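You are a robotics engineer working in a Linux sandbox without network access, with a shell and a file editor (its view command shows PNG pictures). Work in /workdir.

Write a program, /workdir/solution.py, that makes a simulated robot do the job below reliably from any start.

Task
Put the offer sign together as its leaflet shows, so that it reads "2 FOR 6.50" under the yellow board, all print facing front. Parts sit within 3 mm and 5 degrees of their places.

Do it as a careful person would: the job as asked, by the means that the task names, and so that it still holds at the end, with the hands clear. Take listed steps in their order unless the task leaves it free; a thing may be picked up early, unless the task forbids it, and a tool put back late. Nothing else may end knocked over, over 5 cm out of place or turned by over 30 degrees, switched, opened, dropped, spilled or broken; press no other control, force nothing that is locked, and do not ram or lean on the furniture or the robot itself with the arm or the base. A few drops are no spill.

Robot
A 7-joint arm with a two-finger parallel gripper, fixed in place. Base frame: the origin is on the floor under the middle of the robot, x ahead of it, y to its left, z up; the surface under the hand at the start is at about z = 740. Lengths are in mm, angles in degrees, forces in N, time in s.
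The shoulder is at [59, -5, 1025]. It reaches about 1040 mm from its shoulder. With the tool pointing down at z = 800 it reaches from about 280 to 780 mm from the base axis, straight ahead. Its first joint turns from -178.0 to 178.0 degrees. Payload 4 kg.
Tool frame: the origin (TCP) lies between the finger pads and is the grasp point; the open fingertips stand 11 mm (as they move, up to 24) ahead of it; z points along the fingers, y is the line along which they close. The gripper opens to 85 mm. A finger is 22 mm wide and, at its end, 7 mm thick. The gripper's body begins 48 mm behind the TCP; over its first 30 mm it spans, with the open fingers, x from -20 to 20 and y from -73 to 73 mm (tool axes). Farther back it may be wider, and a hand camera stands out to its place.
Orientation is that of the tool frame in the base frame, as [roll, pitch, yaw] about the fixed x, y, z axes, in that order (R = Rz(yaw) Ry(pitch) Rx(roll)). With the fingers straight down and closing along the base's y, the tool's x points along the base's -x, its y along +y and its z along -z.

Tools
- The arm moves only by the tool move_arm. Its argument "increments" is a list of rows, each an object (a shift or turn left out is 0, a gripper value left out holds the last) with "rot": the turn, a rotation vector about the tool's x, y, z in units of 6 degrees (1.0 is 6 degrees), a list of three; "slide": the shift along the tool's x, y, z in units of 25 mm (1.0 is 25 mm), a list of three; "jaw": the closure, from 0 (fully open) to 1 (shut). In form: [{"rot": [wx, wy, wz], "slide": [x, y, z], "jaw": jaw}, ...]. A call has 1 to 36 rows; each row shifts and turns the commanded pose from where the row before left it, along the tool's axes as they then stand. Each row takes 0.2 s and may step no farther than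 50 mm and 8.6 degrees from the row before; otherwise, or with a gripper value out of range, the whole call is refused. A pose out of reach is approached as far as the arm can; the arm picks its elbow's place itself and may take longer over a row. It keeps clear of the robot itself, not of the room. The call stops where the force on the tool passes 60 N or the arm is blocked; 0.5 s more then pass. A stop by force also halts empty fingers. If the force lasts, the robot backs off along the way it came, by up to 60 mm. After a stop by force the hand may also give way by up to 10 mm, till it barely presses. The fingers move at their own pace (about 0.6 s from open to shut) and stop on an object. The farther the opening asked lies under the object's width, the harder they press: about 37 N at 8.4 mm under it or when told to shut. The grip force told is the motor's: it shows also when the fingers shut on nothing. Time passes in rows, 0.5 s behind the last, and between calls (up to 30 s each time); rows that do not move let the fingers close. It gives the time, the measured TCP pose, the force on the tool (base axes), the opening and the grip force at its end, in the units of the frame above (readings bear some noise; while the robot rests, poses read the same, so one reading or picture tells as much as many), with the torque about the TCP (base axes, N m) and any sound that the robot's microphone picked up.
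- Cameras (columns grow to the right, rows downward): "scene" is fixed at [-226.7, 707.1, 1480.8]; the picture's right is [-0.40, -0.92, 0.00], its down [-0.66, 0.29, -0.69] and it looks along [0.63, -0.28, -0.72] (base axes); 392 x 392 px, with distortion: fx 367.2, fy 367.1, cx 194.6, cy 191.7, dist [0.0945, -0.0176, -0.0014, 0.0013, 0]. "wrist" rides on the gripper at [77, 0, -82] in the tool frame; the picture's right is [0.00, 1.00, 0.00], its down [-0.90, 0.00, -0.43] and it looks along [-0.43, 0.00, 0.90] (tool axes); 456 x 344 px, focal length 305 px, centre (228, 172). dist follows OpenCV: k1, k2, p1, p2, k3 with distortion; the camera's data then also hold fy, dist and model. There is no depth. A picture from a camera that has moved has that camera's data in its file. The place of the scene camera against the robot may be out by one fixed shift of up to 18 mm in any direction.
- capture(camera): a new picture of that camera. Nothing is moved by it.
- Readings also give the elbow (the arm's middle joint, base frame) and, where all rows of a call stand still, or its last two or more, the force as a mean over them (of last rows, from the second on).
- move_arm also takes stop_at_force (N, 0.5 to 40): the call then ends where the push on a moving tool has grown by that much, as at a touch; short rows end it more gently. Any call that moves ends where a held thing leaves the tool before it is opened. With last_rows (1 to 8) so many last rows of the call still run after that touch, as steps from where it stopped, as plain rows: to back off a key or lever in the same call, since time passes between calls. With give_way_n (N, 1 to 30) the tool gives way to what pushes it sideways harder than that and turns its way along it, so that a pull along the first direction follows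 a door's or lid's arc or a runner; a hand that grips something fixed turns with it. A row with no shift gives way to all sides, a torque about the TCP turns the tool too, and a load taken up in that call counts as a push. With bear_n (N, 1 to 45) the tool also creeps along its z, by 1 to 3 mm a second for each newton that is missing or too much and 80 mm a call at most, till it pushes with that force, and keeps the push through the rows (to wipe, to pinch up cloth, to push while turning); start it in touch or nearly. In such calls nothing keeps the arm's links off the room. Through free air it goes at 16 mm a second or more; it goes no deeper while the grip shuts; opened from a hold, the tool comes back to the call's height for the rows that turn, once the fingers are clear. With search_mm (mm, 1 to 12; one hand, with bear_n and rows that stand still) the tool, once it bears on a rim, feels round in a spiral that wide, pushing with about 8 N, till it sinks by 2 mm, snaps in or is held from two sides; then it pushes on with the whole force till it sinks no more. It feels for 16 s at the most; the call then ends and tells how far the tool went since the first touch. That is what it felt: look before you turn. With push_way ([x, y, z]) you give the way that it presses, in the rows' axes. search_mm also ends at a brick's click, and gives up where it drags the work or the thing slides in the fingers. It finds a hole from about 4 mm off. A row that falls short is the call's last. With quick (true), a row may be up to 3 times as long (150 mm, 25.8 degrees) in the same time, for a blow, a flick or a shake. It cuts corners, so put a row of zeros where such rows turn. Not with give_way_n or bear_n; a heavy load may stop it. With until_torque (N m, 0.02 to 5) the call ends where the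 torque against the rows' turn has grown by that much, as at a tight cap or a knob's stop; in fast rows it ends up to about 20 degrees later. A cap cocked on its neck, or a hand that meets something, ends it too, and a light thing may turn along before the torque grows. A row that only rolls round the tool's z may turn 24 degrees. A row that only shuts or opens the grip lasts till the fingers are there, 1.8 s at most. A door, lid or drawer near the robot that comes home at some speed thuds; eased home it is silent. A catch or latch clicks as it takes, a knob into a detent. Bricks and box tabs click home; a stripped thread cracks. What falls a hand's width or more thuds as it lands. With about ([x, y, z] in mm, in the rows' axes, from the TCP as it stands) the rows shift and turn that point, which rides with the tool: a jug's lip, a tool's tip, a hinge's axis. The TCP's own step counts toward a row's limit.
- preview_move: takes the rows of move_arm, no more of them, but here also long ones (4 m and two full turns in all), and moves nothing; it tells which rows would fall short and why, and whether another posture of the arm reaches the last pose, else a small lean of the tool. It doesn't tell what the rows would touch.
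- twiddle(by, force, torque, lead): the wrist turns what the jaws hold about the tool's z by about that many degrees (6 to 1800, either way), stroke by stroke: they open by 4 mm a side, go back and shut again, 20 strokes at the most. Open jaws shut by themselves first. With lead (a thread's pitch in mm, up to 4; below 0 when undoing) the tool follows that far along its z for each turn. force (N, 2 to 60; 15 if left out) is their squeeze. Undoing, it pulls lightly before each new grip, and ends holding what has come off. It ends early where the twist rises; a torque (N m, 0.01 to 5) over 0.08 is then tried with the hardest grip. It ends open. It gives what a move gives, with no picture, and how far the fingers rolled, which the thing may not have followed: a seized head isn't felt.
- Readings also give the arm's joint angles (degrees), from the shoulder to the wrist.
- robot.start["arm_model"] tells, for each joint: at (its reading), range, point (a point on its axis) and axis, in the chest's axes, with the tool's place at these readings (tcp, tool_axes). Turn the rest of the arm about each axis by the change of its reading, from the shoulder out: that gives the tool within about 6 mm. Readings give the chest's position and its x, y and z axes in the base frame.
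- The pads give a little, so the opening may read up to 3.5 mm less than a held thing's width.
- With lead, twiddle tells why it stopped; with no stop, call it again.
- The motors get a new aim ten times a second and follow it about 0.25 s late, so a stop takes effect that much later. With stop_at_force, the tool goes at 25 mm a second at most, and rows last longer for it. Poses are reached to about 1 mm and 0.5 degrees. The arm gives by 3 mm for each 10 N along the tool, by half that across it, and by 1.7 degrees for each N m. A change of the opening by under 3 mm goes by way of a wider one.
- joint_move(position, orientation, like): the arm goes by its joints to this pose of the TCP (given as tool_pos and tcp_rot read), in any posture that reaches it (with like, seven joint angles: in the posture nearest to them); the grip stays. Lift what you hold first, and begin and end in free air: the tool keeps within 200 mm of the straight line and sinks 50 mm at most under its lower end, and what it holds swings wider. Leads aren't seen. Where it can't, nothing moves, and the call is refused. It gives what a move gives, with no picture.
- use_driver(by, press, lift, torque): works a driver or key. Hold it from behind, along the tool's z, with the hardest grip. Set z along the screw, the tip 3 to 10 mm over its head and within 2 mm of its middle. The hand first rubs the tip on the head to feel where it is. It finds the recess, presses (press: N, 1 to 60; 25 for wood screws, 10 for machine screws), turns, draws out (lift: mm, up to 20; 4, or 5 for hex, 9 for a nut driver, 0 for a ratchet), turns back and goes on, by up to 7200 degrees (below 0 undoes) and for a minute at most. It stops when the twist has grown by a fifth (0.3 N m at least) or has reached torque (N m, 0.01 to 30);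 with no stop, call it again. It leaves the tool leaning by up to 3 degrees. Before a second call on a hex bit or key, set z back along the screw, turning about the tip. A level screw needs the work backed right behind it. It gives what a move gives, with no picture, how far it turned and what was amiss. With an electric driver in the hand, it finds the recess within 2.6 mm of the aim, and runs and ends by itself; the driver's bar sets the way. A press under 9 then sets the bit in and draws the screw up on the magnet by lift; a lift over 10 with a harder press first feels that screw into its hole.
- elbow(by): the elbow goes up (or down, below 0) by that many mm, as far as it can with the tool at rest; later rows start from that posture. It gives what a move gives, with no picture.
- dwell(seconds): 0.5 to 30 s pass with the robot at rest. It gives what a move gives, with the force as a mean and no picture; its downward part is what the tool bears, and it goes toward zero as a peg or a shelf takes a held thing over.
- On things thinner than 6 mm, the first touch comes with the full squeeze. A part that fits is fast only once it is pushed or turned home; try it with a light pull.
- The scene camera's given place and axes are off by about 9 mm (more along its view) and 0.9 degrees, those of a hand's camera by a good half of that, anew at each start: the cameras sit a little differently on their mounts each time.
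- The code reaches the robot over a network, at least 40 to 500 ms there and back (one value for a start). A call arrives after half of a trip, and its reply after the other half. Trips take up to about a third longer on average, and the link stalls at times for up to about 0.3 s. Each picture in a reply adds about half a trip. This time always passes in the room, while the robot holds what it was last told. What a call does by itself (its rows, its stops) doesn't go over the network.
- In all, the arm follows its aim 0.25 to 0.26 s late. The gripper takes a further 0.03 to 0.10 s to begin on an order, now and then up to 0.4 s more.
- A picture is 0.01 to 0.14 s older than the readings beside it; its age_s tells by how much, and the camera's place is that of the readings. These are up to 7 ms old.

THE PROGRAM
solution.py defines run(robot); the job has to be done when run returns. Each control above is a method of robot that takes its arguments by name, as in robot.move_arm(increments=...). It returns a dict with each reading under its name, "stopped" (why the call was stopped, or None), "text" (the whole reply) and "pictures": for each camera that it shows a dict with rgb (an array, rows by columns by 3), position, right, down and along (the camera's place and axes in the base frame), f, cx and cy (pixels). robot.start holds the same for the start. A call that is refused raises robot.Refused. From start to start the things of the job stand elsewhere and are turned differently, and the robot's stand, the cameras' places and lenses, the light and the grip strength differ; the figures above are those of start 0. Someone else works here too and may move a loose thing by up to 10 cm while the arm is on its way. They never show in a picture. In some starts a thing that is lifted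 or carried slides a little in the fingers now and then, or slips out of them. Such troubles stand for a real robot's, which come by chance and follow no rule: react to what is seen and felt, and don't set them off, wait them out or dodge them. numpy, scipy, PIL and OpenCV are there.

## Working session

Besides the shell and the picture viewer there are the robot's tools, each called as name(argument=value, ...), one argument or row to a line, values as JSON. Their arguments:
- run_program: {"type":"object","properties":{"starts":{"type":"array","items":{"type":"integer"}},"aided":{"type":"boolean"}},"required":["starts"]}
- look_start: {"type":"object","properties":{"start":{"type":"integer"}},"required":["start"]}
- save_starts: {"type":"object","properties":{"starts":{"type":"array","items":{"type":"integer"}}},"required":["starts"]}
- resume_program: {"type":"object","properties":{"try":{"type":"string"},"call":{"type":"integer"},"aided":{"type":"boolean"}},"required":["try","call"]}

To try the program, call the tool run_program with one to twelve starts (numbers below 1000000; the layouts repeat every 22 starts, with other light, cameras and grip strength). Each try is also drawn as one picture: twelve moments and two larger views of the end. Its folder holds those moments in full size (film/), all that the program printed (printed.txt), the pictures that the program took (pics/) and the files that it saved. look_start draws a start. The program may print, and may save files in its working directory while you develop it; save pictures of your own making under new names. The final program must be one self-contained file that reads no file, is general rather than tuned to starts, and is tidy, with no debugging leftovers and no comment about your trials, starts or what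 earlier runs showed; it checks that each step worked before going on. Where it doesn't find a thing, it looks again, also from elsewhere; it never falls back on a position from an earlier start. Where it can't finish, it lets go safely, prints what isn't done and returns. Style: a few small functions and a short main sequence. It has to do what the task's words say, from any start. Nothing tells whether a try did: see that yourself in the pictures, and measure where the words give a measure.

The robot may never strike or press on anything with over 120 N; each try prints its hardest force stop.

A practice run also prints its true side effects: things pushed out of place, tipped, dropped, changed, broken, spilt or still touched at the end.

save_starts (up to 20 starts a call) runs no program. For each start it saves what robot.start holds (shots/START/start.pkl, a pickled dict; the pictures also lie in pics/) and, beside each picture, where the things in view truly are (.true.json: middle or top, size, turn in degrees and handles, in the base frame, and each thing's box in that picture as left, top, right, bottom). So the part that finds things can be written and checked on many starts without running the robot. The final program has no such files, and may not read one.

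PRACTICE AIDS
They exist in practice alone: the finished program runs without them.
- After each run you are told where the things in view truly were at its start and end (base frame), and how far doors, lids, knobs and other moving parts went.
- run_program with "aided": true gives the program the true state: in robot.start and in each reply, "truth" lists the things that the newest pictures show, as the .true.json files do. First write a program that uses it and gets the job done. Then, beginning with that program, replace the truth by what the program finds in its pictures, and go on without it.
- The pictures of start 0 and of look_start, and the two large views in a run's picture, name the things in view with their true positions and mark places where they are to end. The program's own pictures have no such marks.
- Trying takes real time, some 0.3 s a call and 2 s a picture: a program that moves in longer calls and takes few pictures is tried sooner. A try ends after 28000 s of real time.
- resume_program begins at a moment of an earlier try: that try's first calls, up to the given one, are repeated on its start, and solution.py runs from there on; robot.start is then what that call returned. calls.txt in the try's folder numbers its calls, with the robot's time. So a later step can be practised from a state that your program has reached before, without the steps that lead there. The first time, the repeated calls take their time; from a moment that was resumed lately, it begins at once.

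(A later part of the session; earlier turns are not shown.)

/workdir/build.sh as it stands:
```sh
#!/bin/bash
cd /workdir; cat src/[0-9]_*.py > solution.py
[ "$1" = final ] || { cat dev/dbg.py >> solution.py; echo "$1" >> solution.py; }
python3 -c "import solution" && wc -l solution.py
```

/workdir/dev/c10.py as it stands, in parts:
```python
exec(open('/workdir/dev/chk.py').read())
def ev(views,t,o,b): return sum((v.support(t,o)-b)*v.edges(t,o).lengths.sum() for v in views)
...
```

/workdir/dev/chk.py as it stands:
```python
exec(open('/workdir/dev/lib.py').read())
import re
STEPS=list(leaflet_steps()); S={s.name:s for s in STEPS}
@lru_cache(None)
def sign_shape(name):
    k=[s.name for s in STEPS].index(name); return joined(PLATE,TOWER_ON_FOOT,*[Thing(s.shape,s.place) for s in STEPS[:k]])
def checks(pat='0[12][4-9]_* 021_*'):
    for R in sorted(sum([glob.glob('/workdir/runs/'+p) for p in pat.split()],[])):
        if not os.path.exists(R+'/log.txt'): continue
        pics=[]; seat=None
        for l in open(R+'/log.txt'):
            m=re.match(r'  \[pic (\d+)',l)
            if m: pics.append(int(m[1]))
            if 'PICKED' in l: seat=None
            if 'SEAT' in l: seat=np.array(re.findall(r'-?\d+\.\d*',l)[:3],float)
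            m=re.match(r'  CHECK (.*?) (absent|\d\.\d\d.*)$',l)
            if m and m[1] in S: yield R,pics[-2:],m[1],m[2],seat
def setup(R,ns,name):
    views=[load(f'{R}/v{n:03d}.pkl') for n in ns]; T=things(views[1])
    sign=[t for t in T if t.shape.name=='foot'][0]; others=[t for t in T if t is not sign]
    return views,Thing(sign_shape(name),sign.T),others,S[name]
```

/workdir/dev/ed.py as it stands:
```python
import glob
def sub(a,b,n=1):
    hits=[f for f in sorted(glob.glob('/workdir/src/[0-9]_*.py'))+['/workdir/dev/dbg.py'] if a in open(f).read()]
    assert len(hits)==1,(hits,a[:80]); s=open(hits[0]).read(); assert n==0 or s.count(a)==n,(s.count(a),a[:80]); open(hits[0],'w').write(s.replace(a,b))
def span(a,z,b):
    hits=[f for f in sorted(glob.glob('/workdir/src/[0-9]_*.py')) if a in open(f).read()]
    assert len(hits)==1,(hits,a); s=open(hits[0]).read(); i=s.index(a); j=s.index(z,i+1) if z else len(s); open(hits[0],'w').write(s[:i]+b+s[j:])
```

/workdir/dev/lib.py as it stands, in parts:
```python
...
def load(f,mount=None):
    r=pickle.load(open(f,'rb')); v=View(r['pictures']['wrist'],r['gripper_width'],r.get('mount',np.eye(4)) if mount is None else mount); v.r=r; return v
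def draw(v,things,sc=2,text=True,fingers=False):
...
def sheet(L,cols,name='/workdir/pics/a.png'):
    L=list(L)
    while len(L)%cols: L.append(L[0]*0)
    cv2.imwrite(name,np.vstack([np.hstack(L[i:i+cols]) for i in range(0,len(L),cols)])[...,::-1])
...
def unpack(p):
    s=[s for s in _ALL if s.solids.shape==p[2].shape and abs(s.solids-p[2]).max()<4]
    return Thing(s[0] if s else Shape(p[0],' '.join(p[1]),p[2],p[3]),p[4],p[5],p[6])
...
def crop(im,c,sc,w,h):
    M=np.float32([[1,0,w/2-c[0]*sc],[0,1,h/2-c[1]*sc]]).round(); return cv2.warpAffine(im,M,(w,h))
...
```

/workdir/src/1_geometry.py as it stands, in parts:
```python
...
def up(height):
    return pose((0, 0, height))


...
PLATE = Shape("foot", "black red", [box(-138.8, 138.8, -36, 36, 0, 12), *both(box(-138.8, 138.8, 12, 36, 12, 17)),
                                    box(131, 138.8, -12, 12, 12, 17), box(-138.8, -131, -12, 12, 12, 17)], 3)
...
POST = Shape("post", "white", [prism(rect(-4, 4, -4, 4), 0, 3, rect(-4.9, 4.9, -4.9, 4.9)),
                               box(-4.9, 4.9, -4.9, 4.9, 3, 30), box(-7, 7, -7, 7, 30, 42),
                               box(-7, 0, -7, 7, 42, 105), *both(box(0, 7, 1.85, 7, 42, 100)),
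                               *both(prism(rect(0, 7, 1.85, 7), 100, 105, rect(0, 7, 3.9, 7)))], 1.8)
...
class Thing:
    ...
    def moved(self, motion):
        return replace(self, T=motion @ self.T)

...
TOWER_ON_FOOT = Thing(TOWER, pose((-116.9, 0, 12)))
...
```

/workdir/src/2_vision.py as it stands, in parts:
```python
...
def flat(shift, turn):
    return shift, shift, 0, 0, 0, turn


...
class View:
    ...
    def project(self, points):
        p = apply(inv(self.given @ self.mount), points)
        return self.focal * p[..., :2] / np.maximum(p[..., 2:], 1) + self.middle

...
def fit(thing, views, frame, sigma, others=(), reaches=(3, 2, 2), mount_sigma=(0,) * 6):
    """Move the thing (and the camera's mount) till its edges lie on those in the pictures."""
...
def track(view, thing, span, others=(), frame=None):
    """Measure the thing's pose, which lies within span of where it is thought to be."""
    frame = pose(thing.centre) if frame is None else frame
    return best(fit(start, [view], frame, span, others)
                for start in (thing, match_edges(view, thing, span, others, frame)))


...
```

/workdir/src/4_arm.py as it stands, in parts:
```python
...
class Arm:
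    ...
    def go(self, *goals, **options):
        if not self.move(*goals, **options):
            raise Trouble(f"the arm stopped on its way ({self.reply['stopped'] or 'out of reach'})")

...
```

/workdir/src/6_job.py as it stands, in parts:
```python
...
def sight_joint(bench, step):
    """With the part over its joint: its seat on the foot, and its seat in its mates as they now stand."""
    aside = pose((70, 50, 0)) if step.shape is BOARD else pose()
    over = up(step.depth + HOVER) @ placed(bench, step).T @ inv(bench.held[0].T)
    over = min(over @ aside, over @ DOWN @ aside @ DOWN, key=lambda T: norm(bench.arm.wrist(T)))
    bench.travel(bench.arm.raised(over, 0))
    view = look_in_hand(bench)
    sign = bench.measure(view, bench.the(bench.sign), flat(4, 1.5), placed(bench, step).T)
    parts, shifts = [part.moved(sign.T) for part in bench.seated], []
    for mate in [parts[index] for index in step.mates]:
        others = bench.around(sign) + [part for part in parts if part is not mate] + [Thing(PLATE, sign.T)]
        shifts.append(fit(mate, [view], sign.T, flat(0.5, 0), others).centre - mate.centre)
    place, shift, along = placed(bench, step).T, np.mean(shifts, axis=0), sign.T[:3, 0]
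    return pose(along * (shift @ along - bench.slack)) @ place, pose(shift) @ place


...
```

View /workdir/runs/028_start292/film.png

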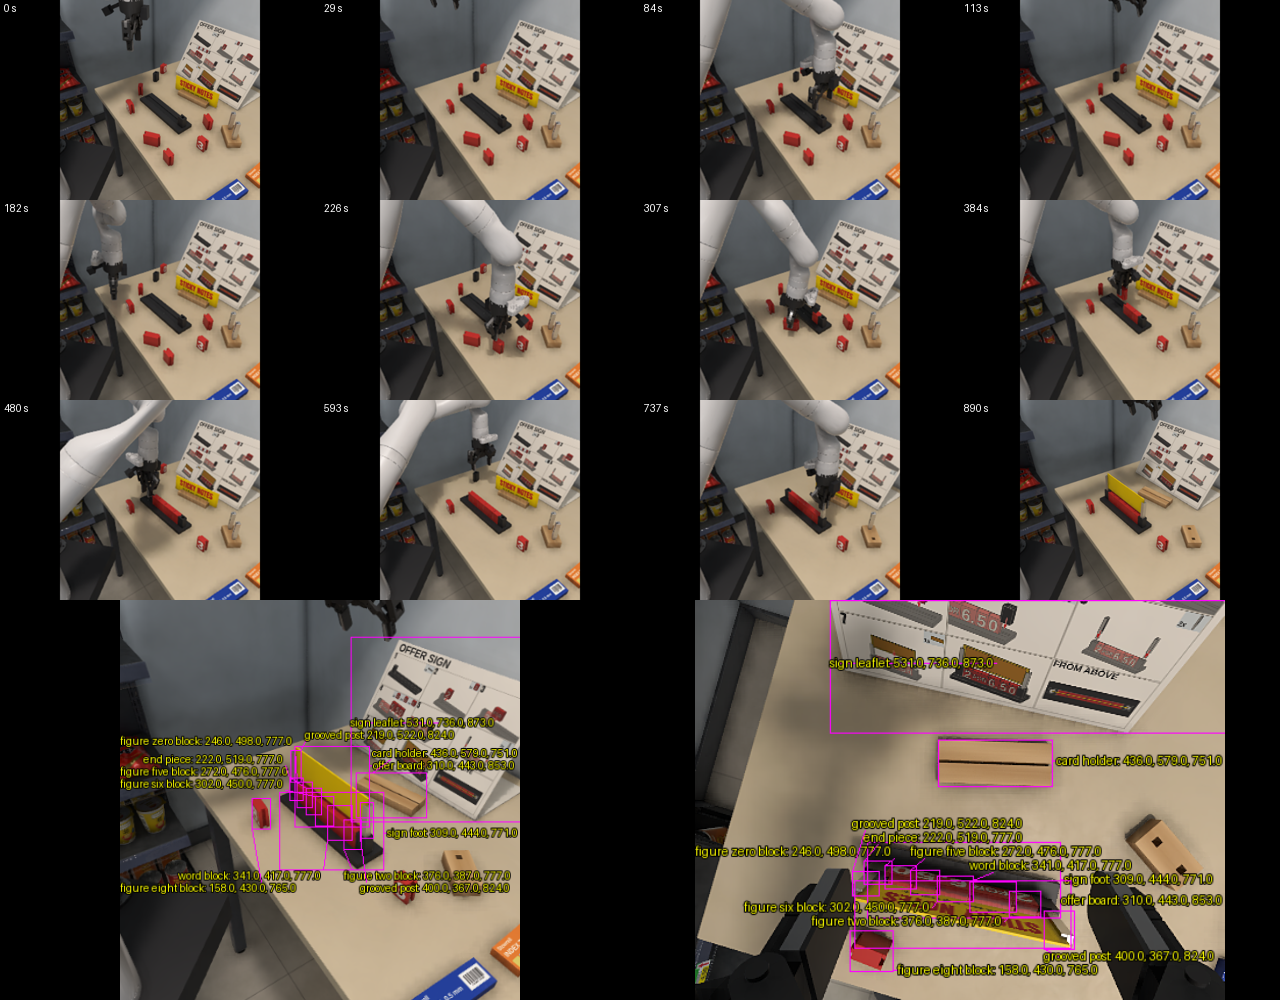

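```bash
cd /workdir && for a in "289 right" "289 5" "287 end"; do set -- $a; grep MOUNT2 runs/028_start$1/log.txt; awk "/STEP $2 /{f=1} /DONE $2/{f=0} f" runs/028_start$1/log.txt | awk '/PICKED/{f=1} f' | grep -E 'SEAT|CHECK|track|pic|shift|False' | sed -E 's/ +/ /g; s/ call .*//; s/\{.*\}//; s/\] \[[^]]*\] F \[.*/]/; s/track //; s/move False//' | tr '\n' ' ' | sed 's/\[pic/\n/g' | cut -c1-230; done
```

```text
MOUNT2 [-1.1  3.8 -4.7] [-0.6 -0.5  0.3]
 
 75  post 0.72 [-0.6 -0.1 1.6] [-0.2 0. -0. ]  foot 0.63 [ 1.5 0.2 -0. ] [0. 0. 0.2]  shift [-0.11 -0.25 0. ] slack 0.0    err [ 2.2 0.2 -13.7]  
 76  post 0.72 [-0.3 -0.1 0.4] [ 0. -0. -0.]  foot 0.60 [ 0.3 0.1 -0. ] [ 0. 0. -0.]  shift [-0.16 -0.29 0. ] slack 0.0    err [ 2.1 0.1 -13.6]  
 77  post 0.74 [ 0.2 0.2 -0.1] [ 0. 0. -0.]  foot 0.61 [ 0. -0. -0.] [0. 0. 0.]  shift [-0.14 -0.27 0. ] slack 0.0    err [ 2.6 -0.1 -13.5]  
 78  post 0.74 [ 0.2 -0.1 -0.4] [ 0. 0. -0.]  foot 0.65 [-2.8 -0. -0. ] [ 0. 0. -0.]  shift [ 0.19 -0.25 0. ] slack 0.0    err [ 2. 0. -13.3]  
 79  post 0.73 [-0.1 0.3 0. ] [ 0. 0. -0.]  foot 0.65 [-0.1 -0.2 -0. ] [ 0. 0. -0.]  shift [0.12 0.31 0. ] slack 0.0    err [ 3. 0.3 -13.1]  
 80  post 0.73 [-0.2 0. 0.2] [ 0. -0. -0.]  foot 0.66 [ 0. -0.1 0. ] [0. 0. 0.]  shift [0.19 0.13 0. ] slack 0.0    err [ 1.3 -0.2 -11.3]  
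 81  post 0.71 [-0.9 -0.2 -3. ] [ 0. 1.8 -0. ]  foot 0.63 [ 0.4 0.6 -0. ] [ 0. 0. -0.]  shift [-0.41 -0.21 0. ] slack 0.0    err [ 1.5 0.3 -10.8]  
 82  post 0.70 [-0.1 -0. -0.1] [ 0. 0. -0.]  foot 0.63 [ 0. -0.2 -0. ] [ 0. 0. -0.]  shift [-0.47 -0.31 0. ] slack 0.0    err [ 1.9 -0.4 -10.6]  
 83  post 0.70 [ 0.2 -0.1 0.2] [ 0. -0. -0.]  foot 0.60 [ 2.6 0.1 -0. ] [0. 0. 0.]  shift [ 0.11 -0.25 0. ] slack 0.0    err [ 0.2 -0.6 -5.1]  SEAT [ 0.4 -0.3 -0.9] [ 0.1 0.1 -0.1]  
 84  
 85  foot 0.66 [-1.9 0. -0. ] [ 0. 0. -0.1]  CHECK right post 0.75 [-0.8 -0.1 -0.4] [-0. -0.1 0.1] 
MOUNT2 [-1.1  3.8 -4.7] [-0.6 -0.5  0.3]
 
 45  5 0.66 [-0.3 -0.1 0.3] [-0.1 -0.4 -0.1]  foot 0.78 [-1.1 0.2 0. ] [ 0. 0. -0.1]  shift [0.16 0.15 0. ] slack -0.4    err [ 0.9 -0.1 -12.1]  
 46  5 0.65 [0.2 0. 0.5] [-0. 0. -0.1]  foot 0.74 [0.4 0.1 0. ] [ 0. 0. -0.]  shift [0.33 0.18 0. ] slack -0.4    err [ 0.5 -0.5 -12.6]  
 47  5 0.66 [-0.2 0.2 -0.6] [-0. 0. -0.]  foot 0.74 [-0.3 0.1 0. ] [ 0. 0. -0.]  shift [0.06 0.14 0. ] slack -0.4    err [ 1. 0.6 -12. ]  
 48  5 0.66 [0.2 0.2 0.1] [ 0. -0.1 -0. ]  foot 0.74 [0.2 0.1 0. ] [0. 0. 0.]  shift [0.03 0.18 0. ] slack -0.4    err [ -1.3 1.3 -12. ]  
 49  5 0.66 [-0.2 -0.4 -0.1] [-0. 0. 0.]  foot 0.74 [-0.3 -0.1 0. ] [ 0. 0. -0.]  shift [0.22 0.21 0. ] slack -0.4    err [ 0.3 -0.3 -12.1]  
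 50  5 0.65 [0.1 0.1 0. ] [ 0. 0. -0.]  foot 0.74 [0.1 0.1 0. ] [ 0. 0. -0.]  shift [0.1 0.22 0. ] slack -0.4    err [ 0.7 0.1 -6.1]  SEAT [-0.2 0. 0.1] [-0.1 -0. -0.1]  
 51  
 52  foot 0.76 [ 0.7 -0.4 0. ] [0. 0. 0.2]  CHECK 5 0.64 [-1.1 0.5 0.3] [ 1.4 0.3 -0.1] 
MOUNT2 [-0.9  0.1 10.1] [-0.7 -0.2  0.6]
 
 61  end piece 0.63 [ 0.3 -0.2 0.1] [-0.2 0.2 0.1]  foot 0.75 [-1.1 -0.4 0. ] [0. 0. 0.1]  shift [0.03 0.02 0. ] slack -0.6    err [ 0.4 -0.3 -12.3]  
 62  end piece 0.61 [ 0.3 -0.1 -0.5] [-0. 0.1 -0. ]  foot 0.76 [0.1 0.1 0. ] [ 0. 0. -0.1]  shift [0.1 0.08 0. ] slack -0.6    err [ 0.1 0.4 -11.5]  
 63  end piece 0.60 [-0.4 0.3 0.3] [ 0.1 -0.4 -0.1]  foot 0.77 [-0.1 0.2 0. ] [0. 0. 0.]  shift [0.04 0.04 0. ] slack -0.6    err [ 0.6 0.5 -11.6]  
 64  end piece 0.62 [ 0.2 -0.1 -0.2] [-0.1 0.4 0. ]  foot 0.77 [-0. -0.1 0. ] [ 0. 0. -0.]  shift [0.08 0.06 0. ] slack -0.6    err [-0.4 0.6 -5.7]  SEAT [ 1.2 0.5 -0.3] [-0. -0.1 0.3]  
 65  
 66  foot 0.81 [0.1 0.1 0. ] [0. 0. 0.]  CHECK end piece 0.69 [0.7 0.1 0.1] [-0.3 0. 0.2] 
```

```bash
cd /workdir && cat > /tmp/v.py <<'E'
exec(open('/workdir/dev/lib.py').read())
L=[]
for R,n in [(289,77),(289,78),(289,83)]:
    R='/workdir/runs/028_start%d'%R; F=pickle.load(open(R+'/fits.pkl','rb')); v=load(R+'/v%03d.pkl'%n); T=[unpack(p) for m,tag,p in F if m==n]
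    c=v.project(T[0].T[:3,3])-(0,25)
    L+=[crop(draw(v,t,4,text=False),c,4,440,640) for t in (T[1:],)]
sheet(L,3)
E
python3 /tmp/v.py
```

```text
(no output)
```

View /workdir/pics/a.png

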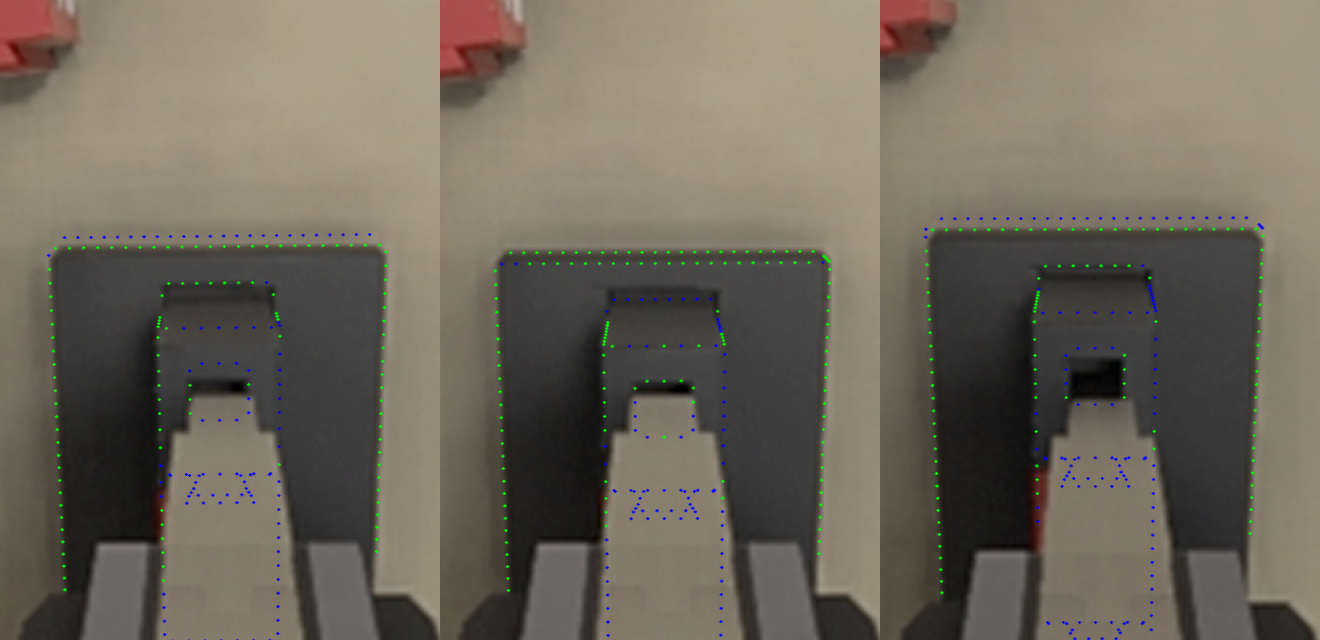

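```bash
cd /workdir && awk '/pic 77 /{f=1} /pic 84/{f=0} f' runs/028_start289/log.txt | grep -E 'pic|move' | cut -c1-150
```

```text
  [pic 77 call 325 t=793] q [ 54.  41.  21.  73.  -5.  67. -83.]
  move True {'step': 3, 'stop_at_force': 4} err [-1.3  0.6 -0.6] [0.  0.1 0. ] F [-0.1, -0.5, -0.4] Tq [0.01, 0.01, 0.01] w 13.8  call 327
  move False {'step': 1.2, 'stop_at_force': 4} err [  2.6  -0.1 -13.5] [0.  0.1 0. ] F [-0.4, -0.9, 0.4] Tq [0.03, 0.0, -0.02] w 13.8 stopped in row 6
  [pic 78 call 331 t=803] q [ 54.  41.  21.  73.  -5.  67. -83.]
  move True {'step': 3, 'stop_at_force': 4} err [-0.4  0.6  1. ] [0.  0.1 0. ] F [-0.1, 1.4, -0.3] Tq [-0.01, -0.02, -0.02] w 13.8  call 333
  move False {'step': 1.2, 'stop_at_force': 4} err [  2.    0.  -13.3] [0.  0.1 0. ] F [0.7, -0.4, -2.2] Tq [0.01, -0.01, -0.02] w 13.8 stopped in row
  [pic 79 call 337 t=813] q [ 54.  41.  21.  73.  -5.  68. -83.]
  move True {'step': 3, 'stop_at_force': 4} err [ 0.2  1.7 -1. ] [0.  0.1 0. ] F [0.5, 0.7, -0.5] Tq [-0.02, 0.02, -0.02] w 13.8  call 339
  move False {'step': 1.2, 'stop_at_force': 4} err [  3.    0.3 -13.1] [0.  0.1 0. ] F [0.7, -0.2, 0.4] Tq [0.01, 0.02, 0.02] w 13.8 stopped in row 7:
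  [pic 80 call 343 t=823] q [ 54.  41.  21.  73.  -5.  68. -83.]
  move True {'step': 3, 'stop_at_force': 4} err [-0.5 -0.5 -0.2] [0.1 0.1 0. ] F [-0.3, -0.7, -1.1] Tq [0.03, 0.01, -0.01] w 13.8  call 345
  move False {'step': 1.2, 'stop_at_force': 4} err [  1.3  -0.2 -11.3] [0.  0.5 0. ] F [1.3, -1.4, -0.3] Tq [-0.06, -0.08, -0.01] w 13.8 stopped in ro
  [pic 81 call 349 t=834] q [ 54.  41.  20.  73.  -5.  67. -83.]
  move True {'step': 3, 'stop_at_force': 4} err [-0.   0.2 -0. ] [ 0.2 -0.2  0. ] F [-0.3, 0.6, -0.1] Tq [0.02, 0.02, -0.02] w 13.8  call 351
  move False {'step': 1.2, 'stop_at_force': 4} err [  1.5   0.3 -10.8] [ 0.2 -0.2  0. ] F [-0.3, -1.0, 0.5] Tq [-0.01, 0.0, 0.01] w 13.8 stopped in ro
  [pic 82 call 355 t=844] q [ 52.  41.  20.  72.  -6.  68. -82.]
  move True {'step': 3, 'stop_at_force': 4} err [-0.3 -0.4 -0.7] [-0.2  0.1 -0.1] F [0.2, -0.1, 0.0] Tq [0.01, 0.01, -0.01] w 13.8  call 357
  move False {'step': 1.2, 'stop_at_force': 4} err [  1.9  -0.4 -10.6] [ 0.2 -0.2  0. ] F [0.0, 0.0, 0.6] Tq [-0.01, 0.04, 0.02] w 13.8 stopped in row
  [pic 83 call 361 t=855] q [ 52.  40.  20.  73.  -6.  68. -82.]
  move True {'step': 3, 'stop_at_force': 4} err [ 1.6 -0.1 -0.7] [ 0.3 -0.2  0.1] F [0.1, 0.7, -1.4] Tq [-0.01, 0.01, -0.03] w 13.8  call 363
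  move True {'step': 1.2, 'stop_at_force': 4} err [-0.5 -0.2  1.1] [-0.1  0.1  0.1] F [-0.5, 2.1, -0.7] Tq [-0.04, 0.0, -0.03] w 13.8  call 364
  move True {'step': 4, 'stop_at_force': 10} err [ 0.4  0.2 -0.3] [-0.1 -0.1  0.1] F [-0.4, 1.7, 0.0] Tq [0.1, 0.09, 0.02] w 13.8  call 365
  move False {'step': 1.2, 'stop_at_force': 8} err [ 0.2 -0.6 -5.1] [-0.2  0.1  0.1] F [-0.1, -0.1, 1.0] Tq [0.02, 0.0, 0.0] w 13.8 stopped in row 14:
```

```bash
cd /workdir && cat > dev/c11.py <<'E'
exec(open('/workdir/dev/chk.py').read())
band=float(sys.argv[1]); N=0; bad=[]
for R in sorted(glob.glob('/workdir/runs/02[4-8]_*')):
    if not os.path.exists(R+'/fits.pkl'): continue
    F=pickle.load(open(R+'/fits.pkl','rb')); st=''; dab=0
    L=open(R+'/log.txt').read().split('\n')
    for i,l in enumerate(L):
        if l.startswith('STEP'): st=l[5:].split(' call')[0]
        if 'PICKED' in l: dab=0
        if '[pic' in l: n=int(l.split()[1])
        if ' shift' in l and 'post' in st:
            dab+=1; ok=next(x for x in L[i+1:] if 'SEAT' in x or '[pic' in x).startswith('  SEAT')
            v=load(f'{R}/v{n:03d}.pkl'); T=[unpack(p) for m,tag,p in F if m==n]; post,sign=T[:2]; step=S[st]; k=STEPS.index(step) if 0 else [s.name for s in STEPS].index(st)
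            parts=[p.moved(sign.T) for p in [TOWER_ON_FOOT]+[Thing(s.shape,s.place) for s in STEPS[:k]]]; mate=parts[step.mates[0]]
            o=[post,post.moved(up(-band))]+[p for p in parts if p is not mate]+[Thing(PLATE,sign.T)]
            old=fit(mate,[v],sign.T,flat(.5,0),o[:1]+o[2:]); x=lambda t:(t.centre-old.centre)@sign.T[:3,0]
            new=track(v,mate,(3.5,.5,0,0,0,0),o,sign.T); N+=1
            if abs(x(new))>.9: bad.append('%s:%d d%d%s %.1f (%.2f>%.2f)'%(R[-3:],n,dab,'+' if ok else '-',x(new),old.score,new.score))
print(band,N,len(bad),'; '.join(bad))
E
(python3 dev/c11.py 0 & python3 dev/c11.py 6; wait)
```

```text
0.0 149 15 249:72 d1- -2.5 (0.35>0.47); 249:73 d2- -1.2 (0.34>0.41); 249:74 d3- -2.9 (0.30>0.41); 249:75 d4+ -2.4 (0.30>0.35); 273:97 d1- 2.0 (0.33>0.48); 273:98 d2+ 1.6 (0.43>0.57); 278:64 d1- 2.7 (0.35>0.47); 278:65 d2- 3.2 (0.37>0.52); 278:66 d3- 2.9 (0.34>0.46); 278:67 d4- 2.8 (0.39>0.52); 278:68 d5- 3.2 (0.40>0.54); 289:75 d1- -2.9 (0.40>0.58); 289:76 d2- -3.2 (0.37>0.50); 289:77 d3- -3.1 (0.36>0.49); 289:83 d9+ -1.8 (0.37>0.53)
6.0 149 15 249:72 d1- -2.5 (0.35>0.47); 249:73 d2- -1.2 (0.34>0.40); 249:74 d3- -2.9 (0.30>0.40); 249:75 d4+ -2.4 (0.30>0.35); 273:97 d1- 2.0 (0.33>0.47); 273:98 d2+ 1.6 (0.43>0.56); 278:64 d1- 2.7 (0.35>0.46); 278:65 d2- 3.2 (0.37>0.52); 278:66 d3- 2.9 (0.34>0.45); 278:67 d4- 2.8 (0.39>0.52); 278:68 d5- 3.2 (0.40>0.54); 289:75 d1- -2.8 (0.40>0.59); 289:76 d2- -3.2 (0.37>0.49); 289:77 d3- -3.1 (0.36>0.48); 289:83 d9+ -1.8 (0.37>0.52)
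```

```bash
cd /workdir && sed -e "s/'post' in st:/(st=='board')==(sys.argv[2]=='b') and 'post' not in st:/" -e "s/post,sign=T\[:2\]/post,sign=(things(v,'held')+T)[-2:]/" -e "s/mate=parts\[step.mates\[0\]\]/mate=min([parts[j] for j in step.mates],key=lambda t:v.project(t.centre)[1])/" -e 's/02\[4-8\]/02[5-8]/' dev/c11.py > dev/c12.py; (python3 dev/c12.py 0 b & python3 dev/c12.py 0 k; wait)
```

```text
0.0 394 2 257:74 d1+ 1.0 (0.59>0.72); 279:48 d1- 1.0 (0.64>0.80)Traceback (most recent call last):
  File "/workdir/dev/c12.py", line 12, in <module>
    dab+=1; ok=next(x for x in L[i+1:] if 'SEAT' in x or '[pic' in x).startswith('  SEAT')
               ~~~~^^^^^^^^^^^^^^^^^^^^^^^^^^^^^^^^^^^^^^^^^^^^^^^^^^
StopIteration
```

```bash
cd /workdir && sed -i "s/for x in L\[i+1:\] if/for x in L[i+1:]+['[pic'] if/" dev/c12.py; python3 dev/c12.py 0 b
```

```text
0.0 73 0 
```

```bash
cd /workdir && cat > /tmp/e.py <<'E'
exec(open('dev/ed.py').read())
sub('''    parts, shifts = [part.moved(sign.T) for part in bench.seated], []
''','''    parts, shifts = [part.moved(sign.T) for part in bench.seated], []
    span = 3.5 if step.shape is POST else 0.5, 0.5, 0, 0, 0, 0
''')
sub("fit(mate, [view], sign.T, flat(0.5, 0), others).centre","track(view, mate, span, others, sign.T).centre")
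E
python3 /tmp/e.py; ./build.sh; grep -E 'TROUBLE' runs/0[12]*/log.txt | grep -vE 'left the tool|slipped|cannot get at|not to be found|no foot|in the way' | sed -E 's/runs\///; s/\/log.txt:TROUBLE//; s/ call .*//; s/the arm stopped on its way/stop/' | cut -c1-110 | uniq -c
```

```text
1529 solution.py
      1 012_start132 the end piece is not where it was
      1 012_start141 a end piece is not where it was
      1 013_start154 a block is not where it was
      3 013_start154 no block reads "2"
      1 013_start156 the end piece does not go home
      2 013_start168 the block does not enter its joint
      1 013_start168 the end piece does not go home
      1 013_start168 the end piece does not enter its joint
      2 013_start168 the end piece does not go home
      1 014_start180 the pictures of the foot do not agree
      1 014_start180 the post does not go home
      4 015_start181 a block is not where it was
      2 015_start182 the block is not where it was
      5 015_start182 the end piece does not stay in its place
      1 015_start184 the foot is not where it was
      1 015_start184 the block does not enter its joint
      6 015_start184 the block is not where it was
      1 015_start193 stop (stopped in row 8: the arm was blocked (arm near the robot's body); the commanded pose is no
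      1 015_start193 the foot is not where it was
      1 015_start193 the block is not where it was
      1 015_start193 stop (stopped in row 3: the arm was blocked (arm near the robot's body); the commanded pose is no
      1 015_start193 the block is not where it was
      1 015_start193 stop (stopped in row 1: the arm was blocked (arm near the robot's body); the commanded pose is no
      2 015_start193 the block is not where it was
      2 018_start200 the block does not stay in its place
      3 018_start201 the block cannot be handled where it is
      6 018_start203 the post cannot be handled where it is
      7 018_start205 the foot is not where it was
     14 019_start206 stop (out of reach)
      3 019_start207 the post does not enter its joint
      1 019_start210 the fingers missed the board
      1 019_start210 no stand is in sight
      4 019_start210 the foot is not where it was
      1 019_start211 the pictures of the foot do not agree
     13 019_start211 stop (out of reach)
      1 021_start220 stop (stopped in row 1: the arm was blocked (arm near the robot's body); the commanded pose is no
      1 021_start220 stop (out of reach)
      1 021_start220 the arm cannot get clear of the table
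      1 021_start220 stop (stopped in row 1: the arm was blocked (arm near the robot's body); the commanded pose is no
      1 021_start220 stop (stopped in row 2: the arm was blocked (arm near the robot's body); the commanded pose is no
      1 021_start220 stop (out of reach)
      1 021_start220 the arm cannot get clear of the table
      1 021_start220 stop (out of reach)
      1 021_start220 the arm cannot get clear of the table
      1 021_start220 stop (out of reach)
      2 021_start220 the arm cannot get clear of the table
      1 021_start221 stop (stopped in row 8: the arm was blocked (arm near the robot's body); the commanded pose is no
      1 021_start221 stop (stopped in row 1: the arm was blocked (arm near the robot's body); the commanded pose is no
      2 021_start221 stop (stopped in row 6: the arm was blocked (arm near the robot's body); the commanded pose is no
      1 021_start221 stop (stopped in row 1: the arm was blocked (arm near the robot's body); the commanded pose is no
      1 021_start221 stop (stopped in row 6: the arm was blocked (arm near the robot's body); the commanded pose is no
      1 021_start221 stop (stopped in row 3: the arm was blocked (arm near the robot's body); the commanded pose is no
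      1 021_start221 stop (stopped in row 6: the arm was blocked (arm near the robot's body); the commanded pose is no
      1 021_start221 stop (stopped in row 8: the arm was blocked (arm near the robot's body); the commanded pose is no
      1 021_start221 stop (stopped in row 6: the arm was blocked (arm near the robot's body); the commanded pose is no
      1 021_start221 stop (stopped in row 8: the arm was blocked (arm near the robot's body); the commanded pose is no
      1 021_start221 it found no way there; nothing moved
      1 021_start223 stop (out of reach)
      1 021_start223 the arm cannot get clear of the table
      2 021_start223 stop (out of reach)
      1 021_start223 the arm cannot get clear of the table
      1 021_start223 stop (out of reach)
      1 021_start223 the arm cannot get clear of the table
      1 021_start223 stop (out of reach)
      1 021_start223 the arm cannot get clear of the table
      1 021_start223 stop (out of reach)
      1 021_start223 the arm cannot get clear of the table
      1 021_start223 stop (out of reach)
      2 021_start223 the arm cannot get clear of the table
      1 021_start225 stop (stopped in row 3: the arm was blocked (arm near the robot's body); the commanded pose is no
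      1 021_start225 stop (stopped in row 5: the arm was blocked (arm near the robot's body); the commanded pose is no
      2 021_start225 stop (stopped in row 6: the arm was blocked (arm near the robot's body); the commanded pose is no
      1 021_start225 stop (stopped in row 5: the arm was blocked (arm near the robot's body); the commanded pose is no
      1 021_start225 stop (stopped in row 6: the arm was blocked (arm near the robot's body); the commanded pose is no
      1 021_start225 it found no way there; nothing moved
      1 021_start226 stop (out of reach)
      1 021_start226 the arm cannot get clear of the table
      3 021_start227 stop (stopped in row 3: the arm was blocked (arm near the robot's body); the commanded pose is no
      1 021_start227 stop (stopped in row 5: the arm was blocked (arm near the robot's body); the commanded pose is no
      2 021_start227 stop (stopped in row 1: the arm was blocked (arm near the robot's body); the commanded pose is no
      1 021_start227 it found no way there; nothing moved
      1 021_start228 the foot is not where it was
      1 021_start228 stop (stopped in row 3: the force on the tool changed by as much as was asked; the commanded pose
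      1 021_start230 stop (out of reach)
      1 021_start230 the arm cannot get clear of the table
      1 021_start230 stop (out of reach)
      1 021_start230 the arm cannot get clear of the table
      1 021_start230 stop (out of reach)
      1 021_start230 the arm cannot get clear of the table
      1 021_start230 stop (out of reach)
      1 021_start230 the arm cannot get clear of the table
      1 021_start230 stop (out of reach)
      1 021_start230 the arm cannot get clear of the table
      1 021_start230 stop (out of reach)
      2 021_start230 the arm cannot get clear of the table
      1 021_start231 stop (out of reach)
      1 021_start231 the arm cannot get clear of the table
      1 021_start231 stop (out of reach)
      1 021_start231 the arm cannot get clear of the table
      1 021_start231 stop (out of reach)
      1 021_start231 the arm cannot get clear of the table
      1 021_start231 stop (out of reach)
      1 021_start231 the arm cannot get clear of the table
      1 021_start231 stop (out of reach)
      1 021_start231 the arm cannot get clear of the table
      1 021_start231 stop (out of reach)
      2 021_start231 the arm cannot get clear of the table
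      1 024_start235 the block is not where it was
      1 024_start237 a end piece is not where it was
      1 024_start237 a block is not where it was
      1 026_start254 the post is not where it was
      1 026_start258 the fingers missed the post
      3 026_start258 the fingers missed the board
      2 026_start258 no stand is in sight
      1 026_start261 there is no room to put the post down
      1 027_start280 the board does not enter its joint
      1 027_start283 the board does not stay in its place
      2 027_start284 the board does not stay in its place
```

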